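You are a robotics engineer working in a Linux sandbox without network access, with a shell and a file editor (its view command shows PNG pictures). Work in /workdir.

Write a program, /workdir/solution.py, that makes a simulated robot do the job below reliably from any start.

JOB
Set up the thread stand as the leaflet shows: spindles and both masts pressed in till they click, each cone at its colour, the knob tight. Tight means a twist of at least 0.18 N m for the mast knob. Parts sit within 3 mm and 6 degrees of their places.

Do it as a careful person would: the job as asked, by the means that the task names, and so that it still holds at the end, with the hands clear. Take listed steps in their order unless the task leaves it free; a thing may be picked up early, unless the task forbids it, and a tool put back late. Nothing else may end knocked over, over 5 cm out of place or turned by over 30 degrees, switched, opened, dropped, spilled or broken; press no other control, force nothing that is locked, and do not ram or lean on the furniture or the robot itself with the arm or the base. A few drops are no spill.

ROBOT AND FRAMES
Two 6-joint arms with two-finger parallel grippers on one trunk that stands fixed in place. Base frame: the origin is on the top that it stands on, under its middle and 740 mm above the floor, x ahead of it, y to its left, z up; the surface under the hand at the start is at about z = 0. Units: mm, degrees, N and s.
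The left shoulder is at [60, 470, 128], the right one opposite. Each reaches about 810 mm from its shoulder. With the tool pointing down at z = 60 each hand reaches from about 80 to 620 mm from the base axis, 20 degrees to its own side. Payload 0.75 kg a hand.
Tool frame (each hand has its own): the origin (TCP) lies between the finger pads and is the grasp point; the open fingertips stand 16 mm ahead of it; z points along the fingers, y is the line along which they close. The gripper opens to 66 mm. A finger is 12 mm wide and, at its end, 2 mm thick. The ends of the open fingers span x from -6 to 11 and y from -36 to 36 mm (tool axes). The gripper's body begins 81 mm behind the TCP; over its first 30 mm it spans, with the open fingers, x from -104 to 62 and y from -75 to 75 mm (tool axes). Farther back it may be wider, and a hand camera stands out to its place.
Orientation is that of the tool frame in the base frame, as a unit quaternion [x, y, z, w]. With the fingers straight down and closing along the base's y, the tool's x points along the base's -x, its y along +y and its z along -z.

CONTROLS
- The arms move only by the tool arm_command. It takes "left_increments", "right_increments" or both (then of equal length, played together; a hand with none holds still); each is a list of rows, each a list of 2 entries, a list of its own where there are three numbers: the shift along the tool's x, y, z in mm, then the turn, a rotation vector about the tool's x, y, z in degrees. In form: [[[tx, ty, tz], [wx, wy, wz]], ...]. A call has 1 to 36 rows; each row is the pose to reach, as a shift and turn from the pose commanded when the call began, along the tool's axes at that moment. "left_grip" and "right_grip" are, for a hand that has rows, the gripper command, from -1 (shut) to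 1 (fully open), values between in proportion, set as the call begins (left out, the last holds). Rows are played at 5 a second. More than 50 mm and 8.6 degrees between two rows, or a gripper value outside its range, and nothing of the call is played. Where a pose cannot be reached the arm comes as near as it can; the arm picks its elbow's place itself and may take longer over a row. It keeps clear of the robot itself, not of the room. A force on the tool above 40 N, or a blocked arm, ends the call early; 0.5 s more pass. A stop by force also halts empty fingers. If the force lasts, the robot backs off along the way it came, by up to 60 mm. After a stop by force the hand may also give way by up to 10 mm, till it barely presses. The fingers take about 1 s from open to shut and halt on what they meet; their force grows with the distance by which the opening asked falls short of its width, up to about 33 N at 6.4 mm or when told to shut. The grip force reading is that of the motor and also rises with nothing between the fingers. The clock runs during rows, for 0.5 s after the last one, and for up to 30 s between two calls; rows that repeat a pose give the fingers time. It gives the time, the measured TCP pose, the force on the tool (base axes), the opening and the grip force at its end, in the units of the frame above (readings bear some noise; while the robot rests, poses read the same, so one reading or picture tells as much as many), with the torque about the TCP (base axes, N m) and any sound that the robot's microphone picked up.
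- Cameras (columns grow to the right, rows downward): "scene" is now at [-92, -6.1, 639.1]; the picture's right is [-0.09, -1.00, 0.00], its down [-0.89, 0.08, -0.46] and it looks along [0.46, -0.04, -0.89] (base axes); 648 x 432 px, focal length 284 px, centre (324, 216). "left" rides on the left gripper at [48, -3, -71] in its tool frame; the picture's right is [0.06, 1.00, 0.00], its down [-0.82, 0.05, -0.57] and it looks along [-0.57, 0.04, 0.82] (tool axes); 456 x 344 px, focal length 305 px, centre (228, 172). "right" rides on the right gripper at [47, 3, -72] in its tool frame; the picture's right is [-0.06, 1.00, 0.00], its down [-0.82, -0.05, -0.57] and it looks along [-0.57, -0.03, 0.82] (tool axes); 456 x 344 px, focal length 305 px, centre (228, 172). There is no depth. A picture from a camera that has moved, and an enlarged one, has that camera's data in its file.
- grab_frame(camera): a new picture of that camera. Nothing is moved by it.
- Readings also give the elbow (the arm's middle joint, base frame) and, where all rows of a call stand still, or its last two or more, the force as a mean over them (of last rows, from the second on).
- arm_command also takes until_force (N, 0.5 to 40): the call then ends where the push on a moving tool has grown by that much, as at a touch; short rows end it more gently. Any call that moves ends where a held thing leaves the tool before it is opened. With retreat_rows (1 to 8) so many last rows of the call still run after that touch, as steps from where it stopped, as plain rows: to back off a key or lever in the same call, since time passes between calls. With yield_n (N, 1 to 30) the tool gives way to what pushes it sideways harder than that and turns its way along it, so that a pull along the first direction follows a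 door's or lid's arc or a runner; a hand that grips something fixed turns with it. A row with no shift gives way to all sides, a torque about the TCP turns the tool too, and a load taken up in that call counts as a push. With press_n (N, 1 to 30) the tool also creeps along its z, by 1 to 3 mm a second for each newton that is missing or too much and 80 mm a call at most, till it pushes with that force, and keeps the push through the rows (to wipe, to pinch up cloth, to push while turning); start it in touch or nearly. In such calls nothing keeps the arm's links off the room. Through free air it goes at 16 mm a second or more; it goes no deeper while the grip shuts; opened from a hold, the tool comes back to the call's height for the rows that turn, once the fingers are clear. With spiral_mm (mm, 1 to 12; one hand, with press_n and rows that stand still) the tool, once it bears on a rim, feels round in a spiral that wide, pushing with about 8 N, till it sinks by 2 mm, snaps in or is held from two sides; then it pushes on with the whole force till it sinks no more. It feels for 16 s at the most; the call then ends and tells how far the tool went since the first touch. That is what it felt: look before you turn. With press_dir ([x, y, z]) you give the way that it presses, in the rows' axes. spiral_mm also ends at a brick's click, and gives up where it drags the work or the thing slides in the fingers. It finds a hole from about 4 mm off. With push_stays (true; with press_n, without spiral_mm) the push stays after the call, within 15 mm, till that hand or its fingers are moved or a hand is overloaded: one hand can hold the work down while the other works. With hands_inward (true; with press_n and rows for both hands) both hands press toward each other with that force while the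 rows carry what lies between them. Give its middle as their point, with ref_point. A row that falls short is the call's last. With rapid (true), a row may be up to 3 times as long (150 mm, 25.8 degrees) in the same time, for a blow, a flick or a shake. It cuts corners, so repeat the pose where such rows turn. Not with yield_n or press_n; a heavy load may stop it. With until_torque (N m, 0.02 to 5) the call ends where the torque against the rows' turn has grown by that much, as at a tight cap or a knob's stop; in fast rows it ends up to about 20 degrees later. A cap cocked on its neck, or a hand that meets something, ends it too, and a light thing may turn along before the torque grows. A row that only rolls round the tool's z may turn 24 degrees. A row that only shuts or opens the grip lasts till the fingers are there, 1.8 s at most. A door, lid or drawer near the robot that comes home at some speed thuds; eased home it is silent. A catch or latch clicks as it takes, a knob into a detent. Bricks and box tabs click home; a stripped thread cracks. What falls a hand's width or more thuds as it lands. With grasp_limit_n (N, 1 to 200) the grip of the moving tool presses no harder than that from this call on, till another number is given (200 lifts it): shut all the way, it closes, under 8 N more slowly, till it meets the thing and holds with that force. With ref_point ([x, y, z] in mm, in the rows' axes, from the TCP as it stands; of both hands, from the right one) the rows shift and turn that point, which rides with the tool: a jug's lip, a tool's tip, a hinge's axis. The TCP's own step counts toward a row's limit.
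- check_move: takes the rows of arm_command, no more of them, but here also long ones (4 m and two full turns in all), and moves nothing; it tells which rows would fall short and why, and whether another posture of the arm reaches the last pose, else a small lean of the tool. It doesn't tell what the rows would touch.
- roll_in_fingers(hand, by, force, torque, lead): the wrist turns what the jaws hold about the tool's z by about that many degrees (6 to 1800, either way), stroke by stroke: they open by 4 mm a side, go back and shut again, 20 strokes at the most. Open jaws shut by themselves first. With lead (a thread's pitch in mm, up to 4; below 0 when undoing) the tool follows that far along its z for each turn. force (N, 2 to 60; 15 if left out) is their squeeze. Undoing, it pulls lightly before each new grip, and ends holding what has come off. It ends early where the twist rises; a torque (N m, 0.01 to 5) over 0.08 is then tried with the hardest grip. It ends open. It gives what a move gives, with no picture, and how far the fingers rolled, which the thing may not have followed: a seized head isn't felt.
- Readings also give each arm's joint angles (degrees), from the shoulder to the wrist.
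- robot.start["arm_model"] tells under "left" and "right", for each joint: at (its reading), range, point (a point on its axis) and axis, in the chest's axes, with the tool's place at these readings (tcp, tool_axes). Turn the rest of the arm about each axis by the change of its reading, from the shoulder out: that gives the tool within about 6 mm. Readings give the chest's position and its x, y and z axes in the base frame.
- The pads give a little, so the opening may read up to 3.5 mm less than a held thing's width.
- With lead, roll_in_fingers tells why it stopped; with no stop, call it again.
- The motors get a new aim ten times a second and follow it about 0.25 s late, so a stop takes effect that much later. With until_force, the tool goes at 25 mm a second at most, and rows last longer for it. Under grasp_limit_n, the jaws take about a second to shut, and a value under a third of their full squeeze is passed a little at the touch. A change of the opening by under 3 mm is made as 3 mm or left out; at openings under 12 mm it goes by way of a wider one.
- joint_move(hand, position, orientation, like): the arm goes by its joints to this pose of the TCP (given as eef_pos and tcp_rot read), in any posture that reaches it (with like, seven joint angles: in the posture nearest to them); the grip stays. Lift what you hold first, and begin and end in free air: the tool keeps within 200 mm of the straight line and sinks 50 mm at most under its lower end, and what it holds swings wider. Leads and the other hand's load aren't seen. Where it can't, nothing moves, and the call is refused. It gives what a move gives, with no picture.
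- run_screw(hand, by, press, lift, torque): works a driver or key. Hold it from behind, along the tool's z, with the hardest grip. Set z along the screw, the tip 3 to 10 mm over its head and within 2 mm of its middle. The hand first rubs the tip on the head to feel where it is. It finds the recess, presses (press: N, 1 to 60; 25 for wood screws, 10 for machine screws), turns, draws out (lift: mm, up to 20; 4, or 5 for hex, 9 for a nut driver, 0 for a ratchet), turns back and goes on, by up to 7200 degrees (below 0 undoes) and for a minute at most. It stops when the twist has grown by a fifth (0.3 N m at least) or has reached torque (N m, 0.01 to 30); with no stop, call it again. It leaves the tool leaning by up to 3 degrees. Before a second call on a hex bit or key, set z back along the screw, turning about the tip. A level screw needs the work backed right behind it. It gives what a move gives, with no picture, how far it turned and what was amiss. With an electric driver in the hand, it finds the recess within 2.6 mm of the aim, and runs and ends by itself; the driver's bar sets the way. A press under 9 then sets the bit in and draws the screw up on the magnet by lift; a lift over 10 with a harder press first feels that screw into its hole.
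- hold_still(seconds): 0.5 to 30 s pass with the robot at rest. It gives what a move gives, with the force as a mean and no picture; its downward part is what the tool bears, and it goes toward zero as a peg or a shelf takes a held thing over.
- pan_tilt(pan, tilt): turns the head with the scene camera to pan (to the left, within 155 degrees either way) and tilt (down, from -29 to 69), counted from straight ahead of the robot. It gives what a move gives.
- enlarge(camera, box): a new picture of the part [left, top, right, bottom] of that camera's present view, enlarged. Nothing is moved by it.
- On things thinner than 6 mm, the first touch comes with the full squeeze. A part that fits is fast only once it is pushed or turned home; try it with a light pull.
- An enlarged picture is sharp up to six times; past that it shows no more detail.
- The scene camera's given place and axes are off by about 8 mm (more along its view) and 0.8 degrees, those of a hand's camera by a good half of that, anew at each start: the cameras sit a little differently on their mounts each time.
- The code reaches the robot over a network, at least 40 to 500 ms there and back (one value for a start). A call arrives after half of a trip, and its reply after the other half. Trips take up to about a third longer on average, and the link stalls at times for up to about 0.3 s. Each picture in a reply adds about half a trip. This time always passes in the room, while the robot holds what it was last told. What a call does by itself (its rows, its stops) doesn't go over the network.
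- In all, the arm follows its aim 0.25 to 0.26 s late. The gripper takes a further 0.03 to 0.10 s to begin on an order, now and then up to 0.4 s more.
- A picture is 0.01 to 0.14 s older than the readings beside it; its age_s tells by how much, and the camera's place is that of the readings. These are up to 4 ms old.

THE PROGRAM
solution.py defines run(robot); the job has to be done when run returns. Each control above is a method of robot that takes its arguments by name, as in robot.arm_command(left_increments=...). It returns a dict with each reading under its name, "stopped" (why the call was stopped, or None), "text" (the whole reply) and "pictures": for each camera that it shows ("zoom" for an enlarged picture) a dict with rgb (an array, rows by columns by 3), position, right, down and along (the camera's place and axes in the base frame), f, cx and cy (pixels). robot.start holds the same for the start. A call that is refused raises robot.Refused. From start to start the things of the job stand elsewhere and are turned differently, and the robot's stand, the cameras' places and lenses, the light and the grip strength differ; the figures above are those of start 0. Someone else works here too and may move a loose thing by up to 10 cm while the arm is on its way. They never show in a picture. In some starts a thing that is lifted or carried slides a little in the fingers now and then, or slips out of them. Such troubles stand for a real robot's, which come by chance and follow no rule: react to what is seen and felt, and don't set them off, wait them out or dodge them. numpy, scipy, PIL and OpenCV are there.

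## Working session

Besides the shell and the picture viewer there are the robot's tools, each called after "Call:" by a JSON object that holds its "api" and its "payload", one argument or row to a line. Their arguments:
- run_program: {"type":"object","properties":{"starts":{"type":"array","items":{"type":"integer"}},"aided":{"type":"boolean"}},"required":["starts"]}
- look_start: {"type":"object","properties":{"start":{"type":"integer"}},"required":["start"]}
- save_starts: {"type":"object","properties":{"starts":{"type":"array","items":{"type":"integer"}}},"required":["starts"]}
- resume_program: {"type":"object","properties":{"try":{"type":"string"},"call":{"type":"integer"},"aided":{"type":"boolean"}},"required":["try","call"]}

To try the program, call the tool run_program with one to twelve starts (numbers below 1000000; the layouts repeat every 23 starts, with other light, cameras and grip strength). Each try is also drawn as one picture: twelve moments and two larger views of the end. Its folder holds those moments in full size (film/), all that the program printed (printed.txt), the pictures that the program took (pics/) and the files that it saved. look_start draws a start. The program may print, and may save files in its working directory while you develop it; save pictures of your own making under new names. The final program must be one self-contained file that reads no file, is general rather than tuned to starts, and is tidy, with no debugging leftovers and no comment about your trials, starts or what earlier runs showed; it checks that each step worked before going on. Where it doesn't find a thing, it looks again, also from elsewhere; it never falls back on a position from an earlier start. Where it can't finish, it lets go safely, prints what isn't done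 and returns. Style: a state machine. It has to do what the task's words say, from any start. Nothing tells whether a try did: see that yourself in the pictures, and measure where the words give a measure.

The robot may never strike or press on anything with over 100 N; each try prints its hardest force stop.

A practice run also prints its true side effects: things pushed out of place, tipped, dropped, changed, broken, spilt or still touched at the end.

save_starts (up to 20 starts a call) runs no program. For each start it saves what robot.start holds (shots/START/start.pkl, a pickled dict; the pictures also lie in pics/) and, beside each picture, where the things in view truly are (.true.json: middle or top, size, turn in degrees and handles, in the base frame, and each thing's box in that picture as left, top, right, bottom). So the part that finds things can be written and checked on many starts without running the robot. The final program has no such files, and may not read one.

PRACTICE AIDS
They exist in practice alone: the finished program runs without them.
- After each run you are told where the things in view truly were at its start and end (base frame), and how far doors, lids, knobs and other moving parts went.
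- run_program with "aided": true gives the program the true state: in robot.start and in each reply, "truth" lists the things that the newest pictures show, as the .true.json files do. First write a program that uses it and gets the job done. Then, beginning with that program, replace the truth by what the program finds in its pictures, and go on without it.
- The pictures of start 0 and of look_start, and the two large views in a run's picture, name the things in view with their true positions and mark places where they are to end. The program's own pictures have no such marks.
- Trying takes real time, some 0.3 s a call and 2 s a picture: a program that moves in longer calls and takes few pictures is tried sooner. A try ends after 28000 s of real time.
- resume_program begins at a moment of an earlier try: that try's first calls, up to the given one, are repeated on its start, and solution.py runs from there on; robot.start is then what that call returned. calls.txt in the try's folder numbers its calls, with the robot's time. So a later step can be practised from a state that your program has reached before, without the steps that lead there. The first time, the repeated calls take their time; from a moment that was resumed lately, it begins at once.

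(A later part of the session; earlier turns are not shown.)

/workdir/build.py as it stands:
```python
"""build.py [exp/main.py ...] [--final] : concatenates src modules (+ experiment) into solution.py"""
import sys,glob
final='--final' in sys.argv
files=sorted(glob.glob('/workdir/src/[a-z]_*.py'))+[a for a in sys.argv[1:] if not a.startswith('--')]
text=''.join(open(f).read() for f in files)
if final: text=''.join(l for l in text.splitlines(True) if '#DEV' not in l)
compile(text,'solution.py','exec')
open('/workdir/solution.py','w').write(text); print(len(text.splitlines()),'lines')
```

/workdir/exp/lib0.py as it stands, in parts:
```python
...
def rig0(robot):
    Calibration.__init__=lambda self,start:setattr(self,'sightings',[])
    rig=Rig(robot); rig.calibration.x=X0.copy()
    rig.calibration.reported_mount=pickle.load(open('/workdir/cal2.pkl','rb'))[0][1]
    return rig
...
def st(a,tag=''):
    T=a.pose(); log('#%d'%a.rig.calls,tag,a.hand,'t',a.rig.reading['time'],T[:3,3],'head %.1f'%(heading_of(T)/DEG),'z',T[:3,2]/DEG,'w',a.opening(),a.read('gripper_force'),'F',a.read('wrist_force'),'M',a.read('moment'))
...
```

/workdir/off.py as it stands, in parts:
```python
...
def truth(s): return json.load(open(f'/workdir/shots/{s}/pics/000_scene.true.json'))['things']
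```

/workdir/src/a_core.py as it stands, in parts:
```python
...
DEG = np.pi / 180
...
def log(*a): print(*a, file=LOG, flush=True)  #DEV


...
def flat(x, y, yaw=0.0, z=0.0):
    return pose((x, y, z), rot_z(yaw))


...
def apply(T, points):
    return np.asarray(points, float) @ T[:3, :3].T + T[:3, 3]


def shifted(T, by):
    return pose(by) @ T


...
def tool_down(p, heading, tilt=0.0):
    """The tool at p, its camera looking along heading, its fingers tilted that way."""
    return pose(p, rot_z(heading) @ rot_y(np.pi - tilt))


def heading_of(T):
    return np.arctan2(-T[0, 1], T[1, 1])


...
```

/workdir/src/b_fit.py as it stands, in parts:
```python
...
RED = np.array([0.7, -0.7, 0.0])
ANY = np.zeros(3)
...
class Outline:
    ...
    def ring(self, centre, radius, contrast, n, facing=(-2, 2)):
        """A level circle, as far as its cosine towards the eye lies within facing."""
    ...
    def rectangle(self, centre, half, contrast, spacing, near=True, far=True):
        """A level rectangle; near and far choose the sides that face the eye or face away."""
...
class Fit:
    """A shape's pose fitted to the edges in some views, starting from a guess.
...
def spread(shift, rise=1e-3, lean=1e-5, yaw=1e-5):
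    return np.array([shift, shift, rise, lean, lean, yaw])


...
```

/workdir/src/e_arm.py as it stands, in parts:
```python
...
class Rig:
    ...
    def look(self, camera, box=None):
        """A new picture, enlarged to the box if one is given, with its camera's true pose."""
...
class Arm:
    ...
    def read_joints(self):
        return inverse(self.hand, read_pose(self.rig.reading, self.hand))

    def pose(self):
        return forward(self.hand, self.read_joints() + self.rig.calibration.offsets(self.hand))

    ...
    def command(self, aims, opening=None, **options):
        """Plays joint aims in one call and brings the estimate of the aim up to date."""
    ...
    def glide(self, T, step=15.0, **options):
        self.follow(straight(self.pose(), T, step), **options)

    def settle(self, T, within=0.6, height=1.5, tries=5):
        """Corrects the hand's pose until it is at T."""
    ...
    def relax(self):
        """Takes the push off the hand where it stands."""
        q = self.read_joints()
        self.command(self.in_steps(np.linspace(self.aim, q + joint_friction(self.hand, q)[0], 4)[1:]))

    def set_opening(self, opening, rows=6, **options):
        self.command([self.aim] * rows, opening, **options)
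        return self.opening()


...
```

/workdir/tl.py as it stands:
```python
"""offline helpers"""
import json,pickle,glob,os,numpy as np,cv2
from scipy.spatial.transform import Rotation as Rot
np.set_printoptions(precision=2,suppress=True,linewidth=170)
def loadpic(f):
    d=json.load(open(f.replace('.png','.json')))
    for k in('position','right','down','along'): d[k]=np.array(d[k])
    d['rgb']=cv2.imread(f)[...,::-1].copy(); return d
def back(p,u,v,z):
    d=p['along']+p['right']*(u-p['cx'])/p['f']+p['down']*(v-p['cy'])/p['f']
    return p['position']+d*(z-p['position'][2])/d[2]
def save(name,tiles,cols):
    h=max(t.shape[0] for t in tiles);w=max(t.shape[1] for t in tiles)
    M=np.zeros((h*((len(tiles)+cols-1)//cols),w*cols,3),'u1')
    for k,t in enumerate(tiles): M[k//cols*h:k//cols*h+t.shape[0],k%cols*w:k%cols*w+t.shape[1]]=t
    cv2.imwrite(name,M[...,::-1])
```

```bash
cd /workdir && cat exp/lib0.py exp/e8.py exp/e9.py exp/e10.py t_geo2.py off.py ov.py mont.py; nproc; free -g
```

```text
# ---- experiment helpers, start 0
import pickle
X0=np.array([0.0, 0.0, 0.0, 0.0, 0.0, 0.0, -0.01992, 0.00175, 0.00325, 0.06295, 0.02699, -0.01935, -1.29013, 1.57094, 0.48743, -0.00176, -0.00339, -0.00586, 0.012, 0.00101, -0.00499, -0.02028, 0.01748, -0.03788, 1.54501, -3.70421, -3.99889, 0.00422, 0.0042, 0.00373, 293.36252, -3.44515, -1.56822])
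def rig0(robot):
    Calibration.__init__=lambda self,start:setattr(self,'sightings',[])
    rig=Rig(robot); rig.calibration.x=X0.copy()
    rig.calibration.reported_mount=pickle.load(open('/workdir/cal2.pkl','rb'))[0][1]
    return rig
def TD(x,y,z,h,t=0): return tool_down((x,y,z),h*DEG,t*DEG)
def st(a,tag=''):
    T=a.pose(); log('#%d'%a.rig.calls,tag,a.hand,'t',a.rig.reading['time'],T[:3,3],'head %.1f'%(heading_of(T)/DEG),'z',T[:3,2]/DEG,'w',a.opening(),a.read('gripper_force'),'F',a.read('wrist_force'),'M',a.read('moment'))
def over(a,T,h=220):
    P=a.pose()
    if P[2,3]<h-5: a.glide(pose([P[0,3],P[1,3],h],P[:3,:3]),25)
    a.glide(pose([T[0,3],T[1,3],h],T[:3,:3]),35); a.glide(T,20); a.settle(T)
def press(a,n,rows=10,**k):
    d=a.pose()[:3,:3].T@-UP
    r=a.command([a.aim]*rows,press_n=n,press_dir=d.tolist(),**k); a.resync(0); st(a,'press'); return r
STIFF=np.array([200,350,350,100,150,50])
def jac(hand,q):
    T=forward(hand,q);J=[]
    for i in range(6):
        T2=forward(hand,q+1e-6*np.eye(6)[i]);J.append(np.r_[(T2[:3,3]-T[:3,3])/1000,rotvec(T2@inv(T))]/1e-6)
    return np.array(J).T
def push(a,F,q=None,rows=6,**k):
    q=a.read_joints() if q is None else q
    tau=jac(a.hand,q+a.rig.calibration.offsets(a.hand)).T@np.r_[0,0,-F,0,0,0]
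    sag,band=joint_friction(a.hand,q)
    aim=q+sag+band*np.clip(tau/1.5,-1,1)+tau/STIFF
    r=a.command(list(np.linspace(a.aim,aim,4)[1:])+[aim]*(rows-3),**k)
    if r['stopped']: a.resync(0)
    st(a,'push %g'%F); log('      tau',tau,'dq',(a.aim-a.read_joints()-sag)/DEG,'read tau',-jac(a.hand,a.read_joints()).T@np.r_[a.read('wrist_force'),a.read('moment')])
    return r
def unpush(a):
    q=a.read_joints(); sag,band=joint_friction(a.hand,q)
    a.command(list(np.linspace(a.aim,q+sag,4)[1:]))

def touch(a,T,F=5,step=4):
    aims,tr=a.aims(straight(a.pose(),T,step)); r=a.command(a.in_steps(aims),until_force=F)
    if r['stopped']: a.resync(0)
    st(a,'touch'); return r
def darkmask(v):
    m=cv2.GaussianBlur(v.rgb.max(-1),(0,0),1.5)<60
    n,l=cv2.connectedComponents(m.astype('u1')); keep=np.isin(l,[a for a in set(l[-1])|set(l[200:,0])|set(l[200:,-1]) if a])
    return cv2.dilate(keep.astype('u1'),np.ones((11,11)))>0
def findbase(rig,h,B,yaws=range(-24,25,3)):
    v=rig.look(h); v.hidden=darkmask(v); best=None
    for y in yaws:
        f=Fit([v],base_shape,B@flat(0,0,y*DEG),spread(15,yaw=.05),reaches=(24,16,12,8,5,3,2,2))
        if best is None or f.count>best.count: best=f
    log('base',best.pose[:2,3],yaw_of(best.pose)/DEG,best.quality,best.count); return best.pose
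def ramp(a,F,rows=10):
    q=a.read_joints(); J=jac(a.hand,q+a.rig.calibration.offsets(a.hand))
    tau=J.T@(np.r_[0,0,-F,0,0,0]+np.r_[a.read('wrist_force'),0,0,0]*1)
    sag,band=joint_friction(a.hand,q); tr=a.trailing()
    aim=a.aim+tau/STIFF+band*(np.array([0,1,1,0,0,0])-tr)*np.array([0,1,1,0,0,0])
    r=a.command(list(np.linspace(a.aim,aim,rows+1)[1:])+[aim]*2)
    if r['stopped']: a.resync(0)
    st(a,'ramp %g'%F); log('     ',{k:v for k,v in r.items() if not k.startswith(('left','right','chest','head p','text','pict','time'))})
    return r
def presshome(R,T,top):
    P=pose([T[0,3],T[1,3],top+16+12],T[:3,:3]); R.glide(P,10); R.set_opening(0); R.settle(P)
    R.glide(shifted(P,(0,0,-10.5)),3); st(R,'over top'); R.rig.look('right')
    aim=R.aim
    for F in (15,6,5,4,3,3,2,2):
        r=ramp(R,F,6) if F==15 else more(R,F)
        if 'heard' in r or r['stopped']: break
    R.relax(); R.glide(shifted(P,(0,0,5)),6); st(R,'off')
def more(a,F,rows=4):
    q=a.read_joints(); J=jac(a.hand,q+a.rig.calibration.offsets(a.hand)); f=a.read('wrist_force')
    aim=a.aim+J.T@np.r_[.5*f[0],.5*f[1],-F,0,0,0]/STIFF
    r=a.command(list(np.linspace(a.aim,aim,rows+1)[1:])+[aim]*2)
    if r['stopped']: a.resync(0)
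    st(a,'more %g'%F); log('     ',{k:v for k,v in r.items() if not k.startswith(('left','right','chest','head p','text','pict','time'))}); return r
def lower(a,T,depths):
    for d in depths:
        aims,_=a.aims(straight(a.pose(),shifted(T,(0,0,-d)),4)); a.command(a.in_steps(aims)+aims[-1:]); st(a,'lower to %.1f'%(T[2,3]-d))
        if a.pose()[2,3]-(T[2,3]-d)>5: break
def bar(o):
    o.rectangle((0,0,14),(160,11.6),DARK,8,near=False)
    for x in SEATS: o.ring((x,0,14.7),6.9,BRIGHT,12);o.ring((x,0,14.7),2.8,DARK,8)
def run(robot):
    rig=rig0(robot); L,R=rig.arms['left'],rig.arms['right']
    B=flat(275.37,-36.09,-83.77*DEG); hd=yaw_of(B)/DEG+90
    P=TD(B[0,3],B[1,3],243.5+16+4,hd); R.glide(P,6); R.settle(P); R.set_opening(0,grasp_limit_n=8,rows=8); st(R,'tenon'); rig.look('right')
    for F in (15,6,5,4,3,3,2,2):
        r=ramp(R,F,6) if F==15 else more(R,F)
        if 'heard' in r or r['stopped']: break
    R.relax(); R.set_opening(50,grasp_limit_n=200); st(R,'open'); rig.look('right')
    R.glide(TD(200,-50,272,10),15)
    G=TD(170.24,41.41,19,85.1); over(R,shifted(G,(0,0,50)),210); R.glide(G,8); R.settle(G); rig.look('right'); R.set_opening(0); st(R,'bar')
    def inhand(guess):
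        v=rig.look('right'); f=Fit([v],bar,guess,spread(3,3,.03,.03)); H=inv(R.pose())@f.pose; log('in hand',twist(H)[:3],rotvec(H@inv(inv(R.pose())@guess))/DEG,f.quality); return H
    H=inhand(flat(170.24,41.41,85.1*DEG))
    R.glide(TD(180,-50,150,90),15); H=inhand(R.pose()@H)
    R.glide(TD(200,-60,281,96),15)
    T=flat(B[0,3],B[1,3],yaw_of(B)+np.pi,266.5+2)@inv(H); R.glide(T,8); R.settle(T); st(R); H=inhand(R.pose()@H); rig.look('right',[152,100,304,215])
    T=flat(B[0,3],B[1,3],yaw_of(B)+np.pi,268)@inv(H); R.settle(T)
    lower(R,T,(8,14,20,26,30)); rig.look('right'); R.relax(); R.set_opening(50); st(R,'open'); rig.look('right',[152,100,304,215])
    R.glide(shifted(R.pose(),(0,0,18)),6); rig.look('right')
    R.glide(TD(200,-150,290,60),15)
    G=TD(165.96,-373.69,19,40); over(R,shifted(G,(0,0,50)),200); rig.look('right'); R.glide(G,8); R.settle(G); R.set_opening(0); st(R,'knob'); rig.look('right')
    R.glide(TD(200,-300,150,60),20); R.glide(TD(220,-150,290,60),20)
    T=TD(B[0,3],B[1,3],266.5+19+1.5,60); R.glide(T,10); R.settle(T); st(R); rig.look('right')
def knob(o):
    o.ring((0,0,16),15,RED,32,(-2,-.1));o.ring((0,0,.7),15,RED,32,(.2,2));o.ring((0,0,18),13.06,ANY,32)
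def roll(a,to,step=23,**k):
    n=int(abs(to*DEG-a.aim[5])/(step*DEG))+1; end=a.aim.copy(); end[5]=to*DEG; q0=a.read_joints()[5]; 
    r=a.command(list(np.linspace(a.aim,end,n+1)[1:]),**k)
    if r['stopped']: a.aim[5]=a.read_joints()[5]
    st(a,'roll %.0f lag %.2f'%((a.read_joints()[5]-q0)/DEG,(a.aim[5]-a.read_joints()[5])/DEG)); return r
def run(robot):
    rig=rig0(robot); L,R=rig.arms['left'],rig.arms['right']
    B=flat(275.37,-36.09,-83.77*DEG)
    T=TD(B[0,3],B[1,3],286,60); R.settle(T); roll(R,-150); T=pose(T[:3,3],tool_down((0,0,0),heading_of(R.pose()))[:3,:3]); R.settle(T)
    lower(R,T,(3,6,9))
    for k in range(16):
        r=roll(R,150,12,until_torque=.15)
        if r['stopped']: break
        if k==0: R.relax()
        R.set_opening(42,3); roll(R,-150); R.settle(pose([T[0,3],T[1,3],277],T[:3,:3]),1,2,3)
        v=rig.look('right'); f=Fit([v],knob,flat(B[0,3],B[1,3],0,260),spread(2,5)); log('knob',f.pose[:3,3],f.quality)
        R.set_opening(0,4)
    for k in range(8): roll(R,R.aim[5]/DEG+1.5,1)
    for k in range(3): roll(R,R.aim[5]/DEG+5,2)
    R.relax(); R.set_opening(42,3)
    v=rig.look('right'); f=Fit([v],knob,flat(B[0,3],B[1,3],0,260),spread(2,5)); log('knob',f.pose[:3,3],f.quality)
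def knob(o):
    o.ring((0,0,16),15,RED,32,(-2,-.1));o.ring((0,0,.7),15,RED,32,(.2,2));o.ring((0,0,18),13.06,ANY,32)
def roll(a,to,step=23,**k):
    n=int(abs(to*DEG-a.aim[5])/(step*DEG))+1; end=a.aim.copy(); end[5]=to*DEG; q0=a.read_joints()[5]; 
    r=a.command(list(np.linspace(a.aim,end,n+1)[1:]),**k)
    if r['stopped']: a.aim[5]=a.read_joints()[5]
    st(a,'roll %.0f lag %.2f'%((a.read_joints()[5]-q0)/DEG,(a.aim[5]-a.read_joints()[5])/DEG)); return r
def run(robot):
    rig=rig0(robot); L,R=rig.arms['left'],rig.arms['right']
    B=flat(275.37,-36.09,-83.77*DEG)
    T=TD(274.3,-36.3,279,100)
    R.glide(pose(T[:3,3]+[0,0,4],R.pose()[:3,:3]),5); roll(R,-20); T=pose(T[:3,3],tool_down((0,0,0),heading_of(R.pose()))[:3,:3]); R.settle(T)
    def side():
        rig.look('left'); rig.look('left',[190,143,266,200])
    P=tool_down((0,0,0),-50*DEG,55*DEG); M=P@rig.calibration.mount('left')
    S=shifted(P,np.array([275,-36,257])-(M[:3,3]+M[:3,2]*260)); log(S[:3,3],inverse('left',S)/DEG,links('left',inverse('left',S))[0])
    rig.look('scene',[300,110,408,182])
    R.set_opening(0,4); st(R,'grip')
    for k in range(10): roll(R,R.aim[5]/DEG+1.5,1)
    for k in range(4): roll(R,R.aim[5]/DEG+15,4)
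    R.relax(); R.set_opening(42,3)
    v=rig.look('right'); f=Fit([v],knob,flat(B[0,3],B[1,3],0,260),spread(2,5)); log('knob',f.pose[:3,3],f.quality)
    R.glide(TD(240,-90,292,heading_of(R.pose())/DEG),8)
    P=tool_down((0,0,0),70*DEG,50*DEG); M=P@rig.calibration.mount('right')
    S=shifted(P,np.array([275,-36,257])-(M[:3,3]+M[:3,2]*170)+[-40,0,0]); R.glide(TD(170,-150,300,70),15); R.glide(S,15); rig.look('right'); rig.look('right',[240,110,392,225])
from ov import *
def geofit(items,shape,G,free,reaches=(10,8,5,3,3,2,2)):
    """items: [ [views, T, spread] ]; shared params G"""
    for reach in reaches:
        A=[];b=[];n=len(free)
        for k,(views,T,sp) in enumerate(items):
            for v in views:
                sh=lambda o:shape(o,G); f=Fit.__new__(Fit);f.pose=T;rows=f.measure(v,sh,reach)
                P,uv,nr,con=outline_in(v,sh,T);Jg=[]
                for p in free:
                    G[p]+=1e-4;u2=outline_in(v,sh,T)[1];G[p]-=1e-4
                    Jg.append(((u2-uv)*nr).sum(1)/1e-4 if len(u2)==len(uv) else np.zeros(len(uv)))
                R=np.zeros((len(rows),n+6*len(items)));R[:,:n]=np.array(Jg).T*2;R[:,n+6*k:n+6*k+6]=rows[:,:6]*sp
                w=(rows[:,7]>.02)/(1+(rows[:,6]/max(reach/2,1))**2);A.append(R*w[:,None]);b.append(rows[:,6]*w)
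        A=np.vstack(A);b=np.concatenate(b);z=np.linalg.solve(A.T@A+np.eye(A.shape[1]),A.T@b)
        for p,d in zip(free,z*2):G[p]+=d
        for k,it in enumerate(items): it[1]=it[1]@nudge(z[n+6*k:n+6*k+6]*it[2])
    print({k:round(float(a),2) for k,a in G.items()},'rms',np.std(b-A@z).round(2),[np.r_[it[1][:3,3],yaw_of(it[1])/DEG] for it in items])
def show(items,shape,G,z,half):
    t=[]
    for views,T,sp in items:
        for v in views:
            d=norm(v.pose[:3,3]-apply(T,(0,0,z)));h=half*v.f/d;t.append(crop(v,apply(T,(0,0,z)),h,190/h,[(lambda o:shape(o,G),T,(255,0,0))]))
    return t
A='runs/007_start0/pics/';Bp='runs/014_start0/pics/';C='runs/012_start0/pics/';D='runs/009_start0/pics/'
def at(v,uv,z,yaw=0,z0=0): p=v.on_plane(uv,z);return flat(p[0],p[1],yaw*DEG,z0)
S=spread(3,yaw=.05);S0=spread(3);t=[]
def mast(o,G):
    o.rectangle((0,0,G['zs']),(G['h'],G['h']),NOT_GREEN,2,far=False);o.rectangle((0,0,158),(G['t'],G['t']),NOT_GREEN,1.5);o.post(G['h'],G['zs']-25,G['zs'],ANY,8)
v=vw(Bp+'182_zoom.png','right');v2=vw(A+'020_zoom.png','right');G=dict(zs=146,h=7.6,t=4.7)
it=[[[v,vw(Bp+'181_right.png','right'),vw(Bp+'186_right.png','right')],at(v,(226,237),162,-101,4),S],[[v2],at(v2,(221,268),162,-100,4),S]]
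geofit(it,mast,G,list(G));t+=show(it,mast,G,150,16)
def holder(o,G):
    o.ring((0,0,32),G['ri'],DARK,16);o.ring((0,0,32),G['rt'],DARK,32,(-2,-.3));o.ring((0,0,32),G['rt'],BRIGHT,32,(0,2));o.ring((0,0,G['zf']),G['rf'],DARK,40,(-.2,2))
v=vw(A+'029_zoom.png','right');v2=vw(C+'106_right.png','right');G=dict(ri=6.7,rt=15,rf=24,zf=0)
it=[[[v],at(v,(243,246),32),S0],[[v2,vw(C+'112_right.png','right')],at(v2,(226,120),32),S0]]
geofit(it,holder,G,list(G));t+=show(it,holder,G,16,34)
def knob(o,G):
    o.ring((0,0,G['z']-G['c']),G['r'],RED,32,(-2,-.1));o.ring((0,0,G['zb']),G['r'],RED,32,(.2,2));o.ring((0,0,G['z']),G['r']-G['c'],ANY,32)
v=vw(A+'034_zoom.png','right');G=dict(r=14,z=18,c=1.5,zb=1);it=[[[v],at(v,(226,133),18),S0]];geofit(it,knob,G,['r','c','zb']);t+=show(it,knob,G,10,24)
def cone(o,G):
    o.ring((0,0,95),G['ro'],BRIGHT,28,(-2,0));o.ring((0,0,95),G['ri'],DARK,24);o.flanks(G['rb'],0,G['rt'],G['zt'],ANY,16);o.ring((0,0,G['zt']),G['rt'],ANY,32,(-2,-.5));o.ring((0,0,G['zb']),G['rb'],ANY,32,(.5,2));o.ring((0,0,G['z1']),G['ro'],BRIGHT,28,(.5,2))
v=vw(A+'045_zoom.png','left');v2=vw(C+'138_left.png','left');G=dict(ro=13,ri=10,rb=28,rt=22,zt=84,zb=2,z1=87)
it=[[[v],at(v,(186,219),95),S0],[[v2,vw(C+'144_left.png','left')],at(v2,(228,92),95),S0]];geofit(it,cone,G,list(G));t+=show(it,cone,G,65,48)
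def ext(o,G):
    o.rectangle((0,0,G['zs']),(G['h'],G['h']),NOT_GREEN,2,far=False);o.post(G['h'],G['zs']-25,G['zs'],ANY,8);o.rectangle((0,0,G['zt']),(G['t'],G['t']),ANY,1.5,far=False);o.ring((0,0,114),G['r'],NOT_GREEN,16,(-2,0));o.rectangle((0,0,G['zv']),(9.5,9.5),DARK,3,far=False)
v=vw(A+'024_zoom.png','right');G=dict(zs=92,h=7.6,t=4.7,zt=104,r=3,zv=0);it=[[[v],at(v,(229,228),115,-77),S]];geofit(it,ext,G,['zs','zt','r']);t+=show(it,ext,G,85,24)
save('view/m1.png',t,4)
"""offline: load the program's modules"""
import glob as _g
from tl import loadpic,save,pickle,glob,json,os
__name__='offline'
for _f in sorted(_g.glob('/workdir/src/[a-z]_*.py')): exec(compile(open(_f).read(),_f,'exec'))
def draw(v,shape,T,img=None,col=(255,0,0),k=1):
    img=cv2.resize(v.rgb,None,fx=k,fy=k,interpolation=cv2.INTER_CUBIC) if img is None else img
    for p in outline_in(v,shape,T)[1]*k: cv2.circle(img,(int((p[0]-.5)*16),int((p[1]-.5)*16)),13,col,-1,cv2.LINE_AA,4)
    return img
def start(s): return pickle.load(open(f'/workdir/shots/{s}/start.pkl','rb'))
def truth(s): return json.load(open(f'/workdir/shots/{s}/pics/000_scene.true.json'))['things']
from off import *
CAL=pickle.load(open('/workdir/cal2.pkl','rb'))
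def cal(s=0):
    c=Calibration.__new__(Calibration); c.x,c.reported_mount=CAL[s]; c.sightings=[]; return c
def vw(f,cam,c=None):
    v=View(loadpic(f),cam); c=c or cal(); v.pose=c.camera(cam,v.reported); v.tool=v.pose@inv(c.mount(cam)) if cam!='scene' else None; return v
def crop(v,centre,half,k,shapes=()):
    u=v.project(np.array(centre,float)); x0,y0=int(u[0]-half),int(u[1]-half)
    M=np.array([[k,0,-k*x0+(k-1)/2],[0,k,-k*y0+(k-1)/2]],float)
    img=cv2.warpAffine(v.rgb,M,(int(2*half*k),int(2*half*k)),flags=cv2.INTER_CUBIC)
    for sh,T,col in shapes:
        for p in (outline_in(v,sh,T)[1]-[x0,y0])*k: cv2.circle(img,(int((p[0]-.5)*16),int((p[1]-.5)*16)),14,col,-1,cv2.LINE_AA,4)
    return img
import sys
from PIL import Image
# usage: mont.py out cols scale files...
out,cols,sc=sys.argv[1],int(sys.argv[2]),float(sys.argv[3]); fs=sys.argv[4:]
ims=[Image.open(f).convert('RGB') for f in fs]
ims=[i.resize((int(i.width*sc),int(i.height*sc)),Image.LANCZOS) for i in ims]
w=max(i.width for i in ims);h=max(i.height for i in ims)
M=Image.new('RGB',(w*cols,h*((len(ims)+cols-1)//cols)))
for k,i in enumerate(ims): M.paste(i,((k%cols)*w,(k//cols)*h))
M.save(out)
2
               total        used        free      shared  buff/cache   available
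Mem:               3           0           3           0           0           3
Swap:              0           0           0
```

```bash
cd /workdir && cat t_cal2.py; cat t_list.py; cat shots/0/pics/000_scene.true.json | head -c 3500; ls runs shots/0 shots/0/pics
```

```text
from off import *
import off,time
def darkmask(v):
    m=cv2.GaussianBlur(v.rgb.max(-1),(0,0),1.5)<60
    n,l=cv2.connectedComponents(m.astype('u1')); keep=np.isin(l,[a for a in set(l[-1])|set(l[200:,0])|set(l[200:,-1]) if a])
    return cv2.dilate(keep.astype('u1'),np.ones((11,11)))>0
C={};FV={}
for s,bp in((0,(294,-5,-90)),(23,(294,-5,-90)),(12,(323,-30,-85)),(3,(294,-5,-90))):
    am,lg=pickle.load(open(f'runs/006_start{s}/log.pkl','rb'))
    st={'pictures':{}}
    for h in HANDS:
        i=[k for k,l in enumerate(lg) if h in l[3]][0];st.update({k:v for k,v in lg[i-1][2].items() if k.startswith(h)});st['pictures'][h]={**lg[i][3][h],'rgb':np.zeros((4,4,3))}
    c=Calibration(st);c.base_has_moved(flat(bp[0],bp[1],bp[2]*DEG)@pose((0,3.5,0)));t=time.time()
    for h in HANDS:
        fs=sorted(glob.glob(f'runs/006_start{s}/pics/*_{h}.png'))
        for f in fs[1:]:
            v=View(loadpic(f),h);v.hidden=darkmask(v)
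            g=swing_into_place(v,base_shape,c.base(),36,np.arange(-4,5,2)*DEG)
            fit=Fit([v],base_shape,g,spread(50,50,.2,.2));c.add(v,fit)
        p=loadpic(fs[0]);p['rgb']=np.max([loadpic(f)['rgb'] for f in fs],0);FV[s,h]=View(p,h)
    c.solve();C[s]=c;print(time.time()-t)
keys=list(FINGER)
nb={s:len(c.sightings) for s,c in C.items()}
extra=[(View(loadpic('runs/007_start0/pics/008_right.png'),'right'),0)]
def shp(w):
    def f(o):
        for side in(-1,1):
            outer,tip,front,back,inner=finger_corners(w,side);o.line(tip,outer,(1,0,1),DARK,20)
            if w>20:o.line(front,back,(0,-side,0),DARK,8);o.line(back,inner,(0,-side,0),DARK,20)
    return f
for it in range(6):
    J=[];r=[]
    for v,w,key in [(v,66,k) for k,v in FV.items()]+[(v,w,(0,'right')) for v,w in extra]:
        c=C[key[0]];v.pose=c.mount(key[1]);P,uv,n,con=outline_in(v,shp(w),np.eye(4));offs,st=nearest_edges(v,uv,n,con,8)
        Jg=[]
        for k in keys:
            FINGER[k]+=.01;Jg.append(((outline_in(v,shp(w),np.eye(4))[1]-uv)*n).sum(1)/.01);FINGER[k]-=.01
        Jg=np.array(Jg).T
        ff=Fit.__new__(Fit);ff.pose=np.eye(4);Jp=ff.measure(v,shp(w),8)[:,:6]*[.7,.7,1.5,.003,.003,.003]
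        J.append((Jg,Jp,offs,key))
    # geometry + per-camera mount slack
    ks=list(FV);A=[];b=[]
    for Jg,Jp,o,key in J:
        row=np.zeros((len(o),len(keys)+6*len(ks)));row[:,:len(keys)]=Jg*3;i=len(keys)+6*ks.index(key);row[:,i:i+6]=Jp;A.append(row);b.append(o)
    A=np.vstack(A);b=np.concatenate(b);z=np.linalg.solve(A.T@A+np.eye(A.shape[1]),A.T@b)
    for k,d in zip(keys,z*3):FINGER[k]=float(FINGER[k]+d)
print({k:round(a,2) for k,a in FINGER.items()},np.std(b-A@z));print(z[len(keys):].reshape(-1,6)*[.7,.7,1.5,.17,.17,.17])
for s,c in C.items():
    for h in HANDS:
        v=FV[s,h];v.pose=c.reported_mount[h]
        g=swing_into_place(v,open_fingers_shape,np.eye(4),30,[0]);fit=Fit([v],open_fingers_shape,g,spread(8,8,.02,.02));c.add(v,fit,False);print(fit.quality)
    c.solve()
    for h in HANDS:print(s,h,c.offsets(h)/DEG,c.mount(h)[:3,3],c.x[c.MOUNT[h]][3:]/DEG)
    print(c.x[-3:]*[1,1,1/DEG])
pickle.dump({s:(c.x,c.reported_mount) for s,c in C.items()},open('cal2.pkl','wb'))
import json,glob
from PIL import Image
for s in range(23):
    t=json.load(open(f'shots/{s}/pics/000_scene.true.json'))['things']
    print('==',s)
    d={}
    for x in t: d.setdefault(x['name'],[]).append((int(x['centre'][0]),int(x['centre'][1]),int(x['yaw'])))
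    for k,v in d.items(): print('  ',k,v, [x['size'] for x in t if x['name']==k][0], [x['foot_top_z'] for x in t if x['name']==k][0])
for k in range(4):
    im=Image.new('RGB',(648*2,432*3))
    for i in range(6):
        s=k*6+i
        if s<23: im.paste(Image.open(f'shots/{s}/pics/000_scene.png'),((i%2)*648,(i//2)*432))
    im.save(f'view/m{k}.png')
{"time_s": 0.0, "things": [{"name": "thread stand base", "centre": [294.0, -5.0, 20.0], "size": [370.0, 97.0, 39.0], "yaw": -90.0, "tilt": 0, "foot_top_z": [0.0, 39.0], "box": [240, 174, 387, 215]}, {"name": "cone holder", "centre": [444.0, -402.0, 16.0], "size": [48.0, 48.0, 32.0], "yaw": 111.0, "tilt": 0, "foot_top_z": [0.0, 32.0], "box": [439, 132, 457, 149]}, {"name": "overlock cone", "centre": [271.0, 283.0, 48.0], "size": [58.0, 58.0, 95.0], "yaw": -175.0, "tilt": 0, "foot_top_z": [0.0, 95.0], "box": [177, 185, 211, 218]}, {"name": "cone holder", "centre": [156.0, -182.0, 16.0], "size": [48.0, 48.0, 32.0], "yaw": -148.0, "tilt": 0, "foot_top_z": [0.0, 32.0], "box": [380, 229, 400, 249]}, {"name": "overlock cone", "centre": [40.0, 164.0, 48.0], "size": [58.0, 58.0, 95.0], "yaw": -158.0, "tilt": 0, "foot_top_z": [0.0, 95.0], "box": [221, 280, 255, 312]}, {"name": "cone holder", "centre": [509.0, -138.0, 16.0], "size": [48.0, 48.0, 32.0], "yaw": 128.0, "tilt": 0, "foot_top_z": [0.0, 32.0], "box": [346, 119, 363, 136]}, {"name": "overlock cone", "centre": [347.0, 401.0, 48.0], "size": [58.0, 58.0, 95.0], "yaw": -19.0, "tilt": 0, "foot_top_z": [0.0, 95.0], "box": [132, 161, 168, 194]}, {"name": "cone holder", "centre": [261.0, -520.0, 16.0], "size": [48.0, 48.0, 32.0], "yaw": 113.0, "tilt": 0, "foot_top_z": [0.0, 32.0], "box": [501, 184, 523, 203]}, {"name": "overlock cone", "centre": [163.0, 339.0, 48.0], "size": [58.0, 58.0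, 95.0], "yaw": -9.0, "tilt": 0, "foot_top_z": [0.0, 95.0], "box": [142, 229, 181, 262]}, {"name": "thread guide bar", "centre": [175.0, 41.0, 7.0], "size": [320.0, 24.0, 14.0], "yaw": 85.0, "tilt": 0, "foot_top_z": [0.0, 14.0], "box": [229, 230, 364, 245]}, {"name": "spindle", "centre": [370.0, -265.0, 59.0], "size": [12.0, 12.0, 87.0], "yaw": -100.0, "tilt": 0, "foot_top_z": [15.0, 102.0], "box": [406, 140, 419, 162]}, {"name": "spindle", "centre": [363.0, -302.0, 59.0], "size": [12.0, 12.0, 87.0], "yaw": -100.0, "tilt": 0, "foot_top_z": [15.0, 102.0], "box": [421, 141, 434, 163]}, {"name": "spindle", "centre": [356.0, -340.0, 59.0], "size": [12.0, 12.0, 87.0], "yaw": -100.0, "tilt": 0, "foot_top_z": [15.0, 102.0], "box": [435, 143, 450, 165]}, {"name": "spindle", "centre": [349.0, -377.0, 59.0], "size": [12.0, 12.0, 87.0], "yaw": -100.0, "tilt": 0, "foot_top_z": [15.0, 102.0], "box": [449, 144, 466, 166]}, {"name": "lower mast", "centre": [342.0, -416.0, 83.0], "size": [16.0, 16.0, 158.0], "yaw": -100.0, "tilt": 0, "foot_top_z": [4.0, 162.0], "box": [462, 127, 497, 169]}, {"name": "mast extension", "centre": [240.0, -306.0, 58.0], "size": [19.0, 19.0, 115.0], "yaw": -77.0, "tilt": 0, "foot_top_z": [0.0, 115.0], "box": [427, 181, 451, 211]}]}runs:
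002_start1
004_start0
005_start0
006_start0
006_start12
006_start23
006_start3
007_start0
008_start0
008_start5
009_start0
010_start0
011_start0
012_start0
013_start0
014_start0
015_start0
016_start0
017_start0
018_start0
019_start0
020_start0

shots/0:
pics
start.pkl

shots/0/pics:
000_left.json
000_left.png
000_left.true.json
000_right.json
000_right.png
000_right.true.json
000_scene.json
000_scene.png
000_scene.true.json
```

View /workdir/start0/pics/000_scene.png

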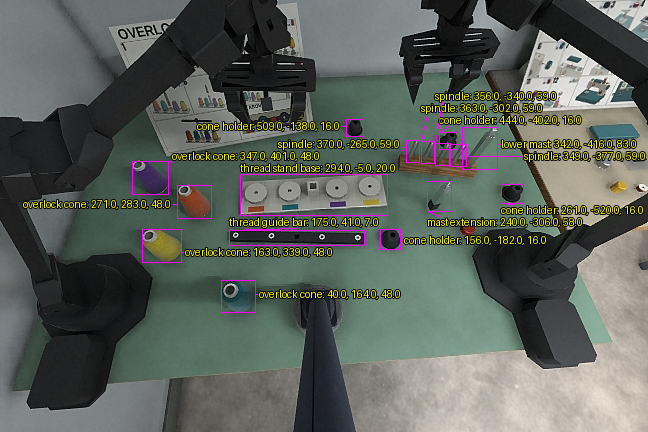

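```bash
cd /workdir && tail -40 runs/020_start0/calls.txt | cut -c1-150; cut -c1-220 runs/020_start0/log.txt | tail -32
```

```text
339 544.0 s arm_command
340 545.0 s arm_command
341 546.0 s arm_command
342 547.0 s arm_command
343 547.9 s arm_command
344 548.9 s arm_command
345 550.1 s arm_command
346 551.2 s arm_command
347 552.5 s arm_command
348 553.7 s arm_command
349 555.1 s arm_command
350 555.1 s grab_frame
351 556.8 s arm_command
352 558.4 s arm_command
353 559.5 s arm_command
354 560.7 s arm_command
355 560.8 s enlarge
356 562.4 s arm_command
357 563.4 s arm_command
358 564.3 s arm_command
359 565.3 s arm_command
360 566.3 s arm_command
361 567.2 s arm_command
362 568.3 s arm_command
363 569.3 s arm_command
364 570.3 s arm_command
365 571.2 s arm_command
366 572.2 s arm_command
367 573.6 s arm_command
368 575.0 s arm_command
369 576.4 s arm_command
370 577.7 s arm_command
371 578.9 s arm_command
372 580.3 s arm_command
373 580.3 s grab_frame
374 583.6 s arm_command
375 590.2 s arm_command
376 596.2 s arm_command
377 596.2 s grab_frame
378 596.4 s enlarge
#2 roll 98 lag 0.55 right t 558.4 [271.7  -37.56 290.86] head 86.6 z [  0.3    0.17 -57.29] w 42.0 0.1 F [-2.0, -4.2, -3.0] M [0.11, -0.03, -0.01]
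      settle [-2.6  -1.26 11.86] [ 0.17 -0.3   0.  ]
      settle [-1.02  0.97  1.19] [-0.06  0.25 -0.1 ]
      settle [ 0.14 -0.32  0.3 ] [ 0.23 -0.25 -0.08]
[159.55  93.77 251.88] [-91.28 -19.12 121.54  51.64  43.57 -69.2 ] [ 62.2  568.26 411.44]
#6 grip right t 562.4 [274.35 -36.72 279.39] head 86.7 z [  0.18   0.32 -57.29] w 28.8 32.9 F [1.0, 3.7, 1.0] M [0.04, -0.2, -0.01]
#7 roll 1 lag 0.54 right t 563.4 [274.35 -36.82 279.39] head 85.7 z [  0.19   0.32 -57.29] w 28.8 32.7 F [2.2, 4.3, -0.3] M [0.01, -0.19, 0.03]
#8 roll 2 lag 0.50 right t 564.3 [274.34 -36.82 279.4 ] head 84.2 z [  0.2    0.17 -57.3 ] w 28.8 32.7 F [0.9, 4.6, -0.9] M [0.0, -0.25, 0.05]
#9 roll 1 lag 0.53 right t 565.3 [274.16 -37.12 279.4 ] head 82.7 z [  0.23   0.33 -57.29] w 28.8 33.0 F [0.7, 4.5, 0.2] M [0.0, -0.18, 0.03]
#10 roll 1 lag 0.55 right t 566.3 [274.06 -37.12 279.4 ] head 81.2 z [  0.16   0.26 -57.29] w 28.8 32.9 F [1.1, 4.3, 0.0] M [-0.04, -0.16, 0.06]
#11 roll 1 lag 0.61 right t 567.2 [274.16 -37.32 279.2 ] head 79.8 z [  0.18   0.27 -57.29] w 28.8 33.3 F [1.0, 4.6, 0.2] M [-0.04, -0.14, 0.05]
#12 roll 1 lag 0.63 right t 568.3 [274.06 -37.32 279.2 ] head 78.3 z [  0.2    0.27 -57.29] w 28.8 32.6 F [2.5, 5.1, 0.2] M [-0.06, -0.15, 0.03]
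#13 roll 2 lag 0.50 right t 569.3 [274.07 -37.32 279.2 ] head 76.7 z [  0.22   0.28 -57.29] w 28.8 33.6 F [2.4, 5.6, -0.5] M [-0.12, -0.12, 0.06]
#14 roll 2 lag 0.43 right t 570.3 [273.96 -37.32 279.2 ] head 75.1 z [  0.14   0.22 -57.3 ] w 28.8 33.1 F [2.2, 5.9, -0.2] M [-0.08, -0.1, 0.06]
#15 roll 2 lag 0.38 right t 571.2 [273.97 -37.32 279.2 ] head 73.6 z [  0.26   0.29 -57.29] w 28.8 33.5 F [1.2, 5.3, 0.0] M [-0.07, -0.13, 0.01]
#16 roll 1 lag 0.80 right t 572.2 [273.97 -37.32 279.2 ] head 72.5 z [  0.27   0.29 -57.29] w 28.8 33.2 F [1.2, 5.7, 0.2] M [-0.1, -0.15, 0.05]
#17 roll 15 lag 0.67 right t 573.6 [273.67 -37.23 279.2 ] head 57.4 z [  0.21   0.32 -57.29] w 28.8 32.9 F [2.8, 7.2, -0.6] M [-0.08, 0.06, 0.11]
#18 roll 15 lag 0.57 right t 575.0 [273.27 -36.93 279.2 ] head 42.4 z [  0.3    0.32 -57.29] w 28.8 32.9 F [1.5, 7.3, -0.8] M [-0.07, 0.07, 0.05]
#19 roll 15 lag 0.52 right t 576.4 [273.07 -36.83 279.21] head 27.3 z [  0.3    0.18 -57.29] w 28.8 33.2 F [1.7, 6.0, 0.3] M [-0.1, 0.05, 0.02]
#20 roll 15 lag 0.63 right t 577.7 [272.87 -36.63 279.21] head 12.5 z [  0.36   0.2  -57.29] w 28.8 32.8 F [-2.1, 0.4, -10.2] M [-0.03, -0.01, 0.07]
knob [274.42 -35.7  257.36] 0.8032786885245902
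```

```bash
cd /workdir && cat > exp/e11.py <<'EOF'
def knob(o):
    o.ring((0,0,16),15,RED,32,(-2,-.1));o.ring((0,0,.7),15,RED,32,(.2,2));o.ring((0,0,18),13.06,ANY,32)
def roll(a,to,step=23,**k):
    n=int(abs(to*DEG-a.aim[5])/(step*DEG))+1; end=a.aim.copy(); end[5]=to*DEG; q0=a.read_joints()[5]; 
    r=a.command(list(np.linspace(a.aim,end,n+1)[1:]),**k)
    if r['stopped']: a.aim[5]=a.read_joints()[5]
    st(a,'roll %.0f lag %.2f'%((a.read_joints()[5]-q0)/DEG,(a.aim[5]-a.read_joints()[5])/DEG)); return r
def run(robot):
    rig=rig0(robot); L,R=rig.arms['left'],rig.arms['right']
    B=flat(275.37,-36.09,-83.77*DEG)
    def see():
        v=rig.look('right'); f=Fit([v],knob,flat(B[0,3],B[1,3],0,257),spread(2,5)); log('knob',f.pose[:3,3],f.quality)
    for k in range(6):
        roll(R,-150); T=pose([274.4,-35.7,278],tool_down((0,0,0),heading_of(R.pose()))[:3,:3]); R.settle(T,1,1.5,4); see()
        R.set_opening(0,4); st(R,'grip')
        r=roll(R,150,12,until_torque=.15)
        if r['stopped']: break
        R.set_opening(42,3)
    for k in range(12): roll(R,R.aim[5]/DEG+1.0,1)
    for k in range(3): roll(R,R.aim[5]/DEG+5,2)
    R.relax(); R.set_opening(42,3); see()
    R.glide(shifted(R.pose(),(0,0,14)),5);rig.look('right')
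EOF
python3 build.py exp/lib0.py exp/e11.py
```

```text
734 lines
```

Call:
{"api": "resume_program", "payload": {
  "try": "020_start0",
  "call": 373
}}

```text
start 0: the program ran to its end; ended at 639 s after 39 calls; force stops 0; side effects: none; picture: runs/021_start0/film.png
truly, at the start (base frame, mm): thread stand base middle [294.0, -5.0, 20.0], turned -90.0 degrees; cone holder middle [444.0, -402.0, 16.0], turned 111.0 degrees; overlock cone middle [271.0, 283.0, 48.0], turned -175.0 degrees; cone holder middle [156.0, -182.0, 16.0], turned -148.0 degrees; overlock cone middle [40.0, 164.0, 48.0], turned -158.0 degrees; cone holder middle [509.0, -138.0, 16.0], turned 128.0 degrees; overlock cone middle [347.0, 401.0, 48.0], turned -19.0 degrees; cone holder middle [261.0, -520.0, 16.0], turned 113.0 degrees; overlock cone middle [163.0, 339.0, 48.0], turned -9.0 degrees; thread guide bar middle [175.0, 41.0, 7.0], turned 85.0 degrees; spindle middle [370.0, -265.0, 59.0], turned -100.0 degrees; spindle middle [363.0, -302.0, 59.0], turned -100.0 degrees; spindle middle [356.0, -340.0, 59.0], turned -100.0 degrees; spindle middle [349.0, -377.0, 59.0], turned -100.0 degrees; lower mast middle [342.0, -416.0, 83.0], turned -100.0 degrees; mast extension middle [240.0, -306.0, 58.0], turned -77.0 degrees
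truly, at the end (base frame, mm): thread stand base middle [276.0, -38.0, 20.0], turned -84.0 degrees; cone holder middle [444.0, -402.0, 16.0], turned 111.0 degrees; overlock cone middle [271.0, 283.0, 48.0], turned -175.0 degrees; cone holder middle [156.0, -182.0, 16.0], turned -148.0 degrees; overlock cone middle [40.0, 164.0, 48.0], turned -158.0 degrees; cone holder middle [509.0, -138.0, 16.0], turned 128.0 degrees; overlock cone middle [347.0, 401.0, 48.0], turned -19.0 degrees; cone holder middle [261.0, -520.0, 16.0], turned 113.0 degrees; overlock cone middle [163.0, 339.0, 48.0], turned -9.0 degrees; thread guide bar middle [279.0, -37.0, 248.0], turned 92.0 degrees; spindle middle [286.0, -97.0, 56.0], turned -115.0 degrees; spindle middle [295.0, -182.0, 56.0], turned -112.0 degrees; spindle middle [357.0, -340.0, 59.0], turned -101.0 degrees; lower mast middle [279.0, -37.0, 90.0], turned -84.0 degrees; mast extension middle [279.0, -37.0, 209.0], turned -84.0 degrees; mast knob middle [279.0, -37.0, 264.0], turned -113.0 degrees
```

```bash
cd /workdir && grep -v settle runs/021_start0/log.txt | cut -c1-220
```

```text
#1 roll -203 lag -0.50 right t 582.8 [272.98 -36.72 276.14] head -144.5 z [  0.31  -0.17 -57.29] w 41.7 0.0 F [-1.5, -2.6, -2.3] M [0.14, -0.03, -0.02]
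knob [273.96 -36.51 257.55] 0.9016393442622951
#5 grip right t 586.8 [275.3  -35.51 278.13] head -145.1 z [  0.41  -0.14 -57.29] w 28.8 32.3 F [-1.4, -0.6, 2.6] M [-0.04, 0.05, -0.04]
#6 roll 299 lag 0.51 right t 592.4 [274.   -35.02 277.11] head -83.5 z [ -0.09  -0.21 -57.3 ] w 28.8 33.1 F [-1.8, -1.6, -1.1] M [0.13, 0.05, 0.06]
#8 roll -299 lag -0.83 right t 597.1 [276.39 -35.09 273.64] head -145.1 z [ -0.15  -0.66 -57.29] w 41.7 0.0 F [1.0, 2.7, 2.7] M [-0.1, 0.08, -0.02]
knob [273.66 -36.31 256.98] 0.9016393442622951
#11 grip right t 600.2 [273.95 -35.62 277.6 ] head -145.3 z [  0.18   0.27 -57.29] w 28.8 32.3 F [5.6, 5.9, 2.0] M [-0.14, -0.02, 0.02]
#12 roll 298 lag 0.84 right t 605.8 [273.82 -35.32 277.11] head -83.2 z [ -0.1   -0.05 -57.3 ] w 28.8 33.6 F [3.4, 6.3, 0.6] M [-0.16, -0.03, 0.07]
#14 roll -299 lag -0.53 right t 610.5 [272.45 -35.34 278.98] head -144.4 z [ -0.09   0.31 -57.29] w 41.7 0.1 F [2.7, 5.0, 1.1] M [-0.01, -0.01, -0.01]
knob [273.38 -36.55 256.14] 0.8852459016393442
#18 grip right t 614.8 [274.22 -35.22 278.7 ] head -144.4 z [  0.2    0.16 -57.3 ] w 28.8 33.3 F [-1.2, -0.4, -5.8] M [0.3, 0.02, 0.03]
      #19 arm_command ['stopped in row 25 (right hand): the torque grew by the amount asked; the commanded pose is now the measured one']
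#19 roll 294 lag 0.00 right t 620.6 [273.95 -36.02 278.11] head -78.3 z [  0.24   0.19 -57.29] w 28.8 32.8 F [2.2, 4.7, 4.3] M [-0.21, 0.12, -0.33]
#20 roll -0 lag 1.15 right t 621.4 [273.85 -36.12 278.1 ] head -78.1 z [  0.07   0.18 -57.3 ] w 28.8 33.0 F [-2.4, -2.9, -2.6] M [0.18, 0.08, -0.19]
#21 roll 0 lag 2.05 right t 622.2 [273.75 -36.12 278.1 ] head -78.2 z [  0.08   0.18 -57.3 ] w 28.8 33.0 F [-2.1, -2.8, 0.0] M [0.05, 0.0, 0.07]
#22 roll 0 lag 2.88 right t 623.2 [273.74 -36.02 278.11] head -78.4 z [  0.09   0.02 -57.3 ] w 28.8 32.4 F [-1.3, -2.9, 0.8] M [0.07, 0.01, 0.3]
#23 roll 1 lag 2.75 right t 624.0 [273.74 -36.02 278.11] head -79.5 z [  0.1    0.02 -57.3 ] w 28.8 33.0 F [-0.2, -1.9, 0.7] M [0.08, 0.0, 0.38]
#24 roll 1 lag 2.86 right t 624.9 [273.83 -35.92 278.11] head -80.4 z [  0.11   0.03 -57.3 ] w 28.8 33.3 F [-1.3, -4.6, -2.8] M [0.18, -0.05, 0.31]
#25 roll 1 lag 2.80 right t 625.7 [273.95 -35.52 278.  ] head -81.5 z [  0.19   0.28 -57.29] w 28.8 33.0 F [2.4, 5.3, 10.2] M [-0.1, -0.01, 0.36]
#26 roll 1 lag 3.15 right t 626.7 [273.86 -35.62 278.  ] head -82.1 z [  0.28   0.36 -57.29] w 28.8 33.1 F [1.7, 3.2, 4.1] M [-0.03, 0.04, 0.36]
#27 roll 1 lag 3.10 right t 627.5 [273.86 -35.72 278.  ] head -83.2 z [  0.29   0.37 -57.29] w 28.8 32.7 F [-0.4, -0.8, 0.0] M [0.17, -0.02, 0.35]
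#28 roll 1 lag 2.71 right t 628.2 [273.76 -35.72 278.  ] head -84.6 z [  0.23   0.29 -57.29] w 28.8 33.6 F [3.1, 5.2, 6.2] M [-0.03, 0.04, 0.36]
#29 roll 1 lag 2.75 right t 629.2 [273.85 -35.72 278.  ] head -85.5 z [  0.24   0.29 -57.29] w 28.5 32.9 F [3.5, 3.9, 4.0] M [0.0, 0.04, 0.34]
#30 roll 1 lag 3.11 right t 630.0 [273.86 -35.92 278.  ] head -86.2 z [  0.25   0.29 -57.29] w 28.5 32.7 F [-0.3, -0.6, 0.8] M [0.16, -0.06, 0.32]
#31 roll 1 lag 2.66 right t 630.9 [273.84 -36.12 278.02] head -87.6 z [  0.27  -0.03 -57.3 ] w 28.5 32.7 F [-2.2, -4.8, -3.3] M [0.15, -0.1, 0.31]
#32 roll 4 lag 3.18 right t 632.2 [273.75 -36.02 278.01] head -92.1 z [  0.16   0.15 -57.3 ] w 28.5 33.3 F [-0.5, -3.1, 0.3] M [0.07, 0.03, 0.43]
#33 roll 5 lag 3.15 right t 633.4 [273.75 -35.92 278.02] head -97.1 z [  0.29   0.08 -57.29] w 28.5 32.7 F [-0.2, -2.5, -1.3] M [0.1, 0.04, 0.47]
#34 roll 4 lag 3.67 right t 634.6 [273.65 -35.92 278.01] head -101.6 z [  0.27   0.18 -57.29] w 28.5 32.4 F [1.9, -1.5, -0.1] M [0.05, 0.05, 0.53]
knob [273.96 -36.11 256.09] 0.9016393442622951
```

```bash
cd /workdir
cat > t_top.py <<'EOF'
from off import *
tiles=[]
for s in range(23):
    k=.25; im=np.full((int(820*k),int(1240*k),3),255,'u1')
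    P=lambda x,y:(int((620-y)*k),int((740-x)*k))
    for sh,r in(((60,470),560),((60,-470),560),((60,-470),460)): cv2.circle(im,P(*sh),int(r*k),(220,220,220),1)
    for sh in((60,470),(60,-470)):cv2.circle(im,P(*sh),int(100*k),(150,150,150),-1)
    cv2.circle(im,P(0,0),int(55*k),(150,150,150),-1)
    for t in truth(s):
        x,y,_=t['centre'];T=flat(x,y,t['yaw']*DEG);a,b,_=t['size'];n=t['name']
        col={'thread stand base':(0,160,0),'cone holder':(0,0,0),'overlock cone':(255,120,0),'thread guide bar':(0,0,200),'spindle':(160,100,40),'lower mast':(255,0,255),'mast extension':(0,200,200)}.get(n,(255,0,0))
        if a>100: cv2.fillPoly(im,[np.array([P(*p[:2]) for p in apply(T,[[a/2,b/2,0],[a/2,-b/2,0],[-a/2,-b/2,0],[-a/2,b/2,0]])])],col)
        else: cv2.circle(im,P(x,y),max(3,int(a/2*k)),col,-1)
    cv2.putText(im,str(s),(4,16),0,.6,(255,0,0),2); cv2.rectangle(im,(0,0),(im.shape[1]-1,im.shape[0]-1),(0,0,0));tiles.append(im)
save('view/top.png',tiles,4)
EOF
python3 t_top.py; cat exp/e3.py | head -30; grep -n "170" exp/*.py | cut -c1-200 | head
```

```text
def run(robot):
    rig=rig0(robot); L,R=rig.arms['left'],rig.arms['right']
    B=rig.calibration.base()
    L.glide(TD(330,440,300,-10),35)
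    for k,(p,seat) in enumerate((((370,-265),60),((363,-302),145))):
        R.set_opening(30)
        G=TD(p[0]-1,p[1]-2.5,88,80)
        over(R,shifted(G,(0,0,35)),200); R.glide(G,10); R.settle(G)
        R.set_opening(0); st(R,'gripped')
        R.glide(shifted(G,(0,0,112)),15)
        h=apply(B,(seat,0,0))
        T=TD(h[0],h[1],23.2+73+4,60); over(R,T,200); st(R,'above')
        rig.look('right',[152,40,304,155])
        R.glide(shifted(T,(0,0,-16)),3); st(R,'in')
        for F in ((5,10,15,20) if k==0 else (5,)): push(R,F)
        unpush(R); st(R)
        R.set_opening(30); st(R,'open')
        T=TD(h[0],h[1],125,60); R.glide(T,10); R.set_opening(0); R.settle(T)
        rig.look('right',[152,40,304,155])
        R.glide(shifted(T,(0,0,-13)),3); st(R,'touch')
        for F in (5,10,15,20,25,30,35,40,45):
            r=push(R,F)
            if r['stopped']: break
        log(r['text'])
        rig.look('right',[152,40,304,155])
        unpush(R); st(R)
        R.glide(shifted(T,(0,0,30)),10); st(R,'up')
exp/e10.py:25:    S=shifted(P,np.array([275,-36,257])-(M[:3,3]+M[:3,2]*170)+[-40,0,0]); R.glide(TD(170,-150,300,70),15); R.glide(S,15); rig.look('right'); rig.look('right',[240,110,392,225])
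exp/e5.py:10:            r=B[:2,0]*seat; k=np.array([-r[1],r[0]])/170; v=np.linalg.solve(np.eye(2)+np.outer(k,k),np.array(by)/n)
exp/e5.py:11:            B=flat(*(B[:2,3]+v),yaw_of(B)+k@v/170); head+=k@v/170/DEG; path.append(TD(*apply(B,(seat,0,33)),head))
exp/e7.py:4:    presshome(R,TD(B[0,3],B[1,3],0,hd),170)
exp/e7.py:7:    T=TD(B[0,3],B[1,3],170+g+14,hd); over(R,T,268); st(R); rig.look('right'); rig.look('right',[152,30,304,145])
exp/e8.py:13:    G=TD(170.24,41.41,19,85.1); over(R,shifted(G,(0,0,50)),210); R.glide(G,8); R.settle(G); rig.look('right'); R.set_opening(0); st(R,'bar')
exp/e8.py:16:    H=inhand(flat(170.24,41.41,85.1*DEG))
```

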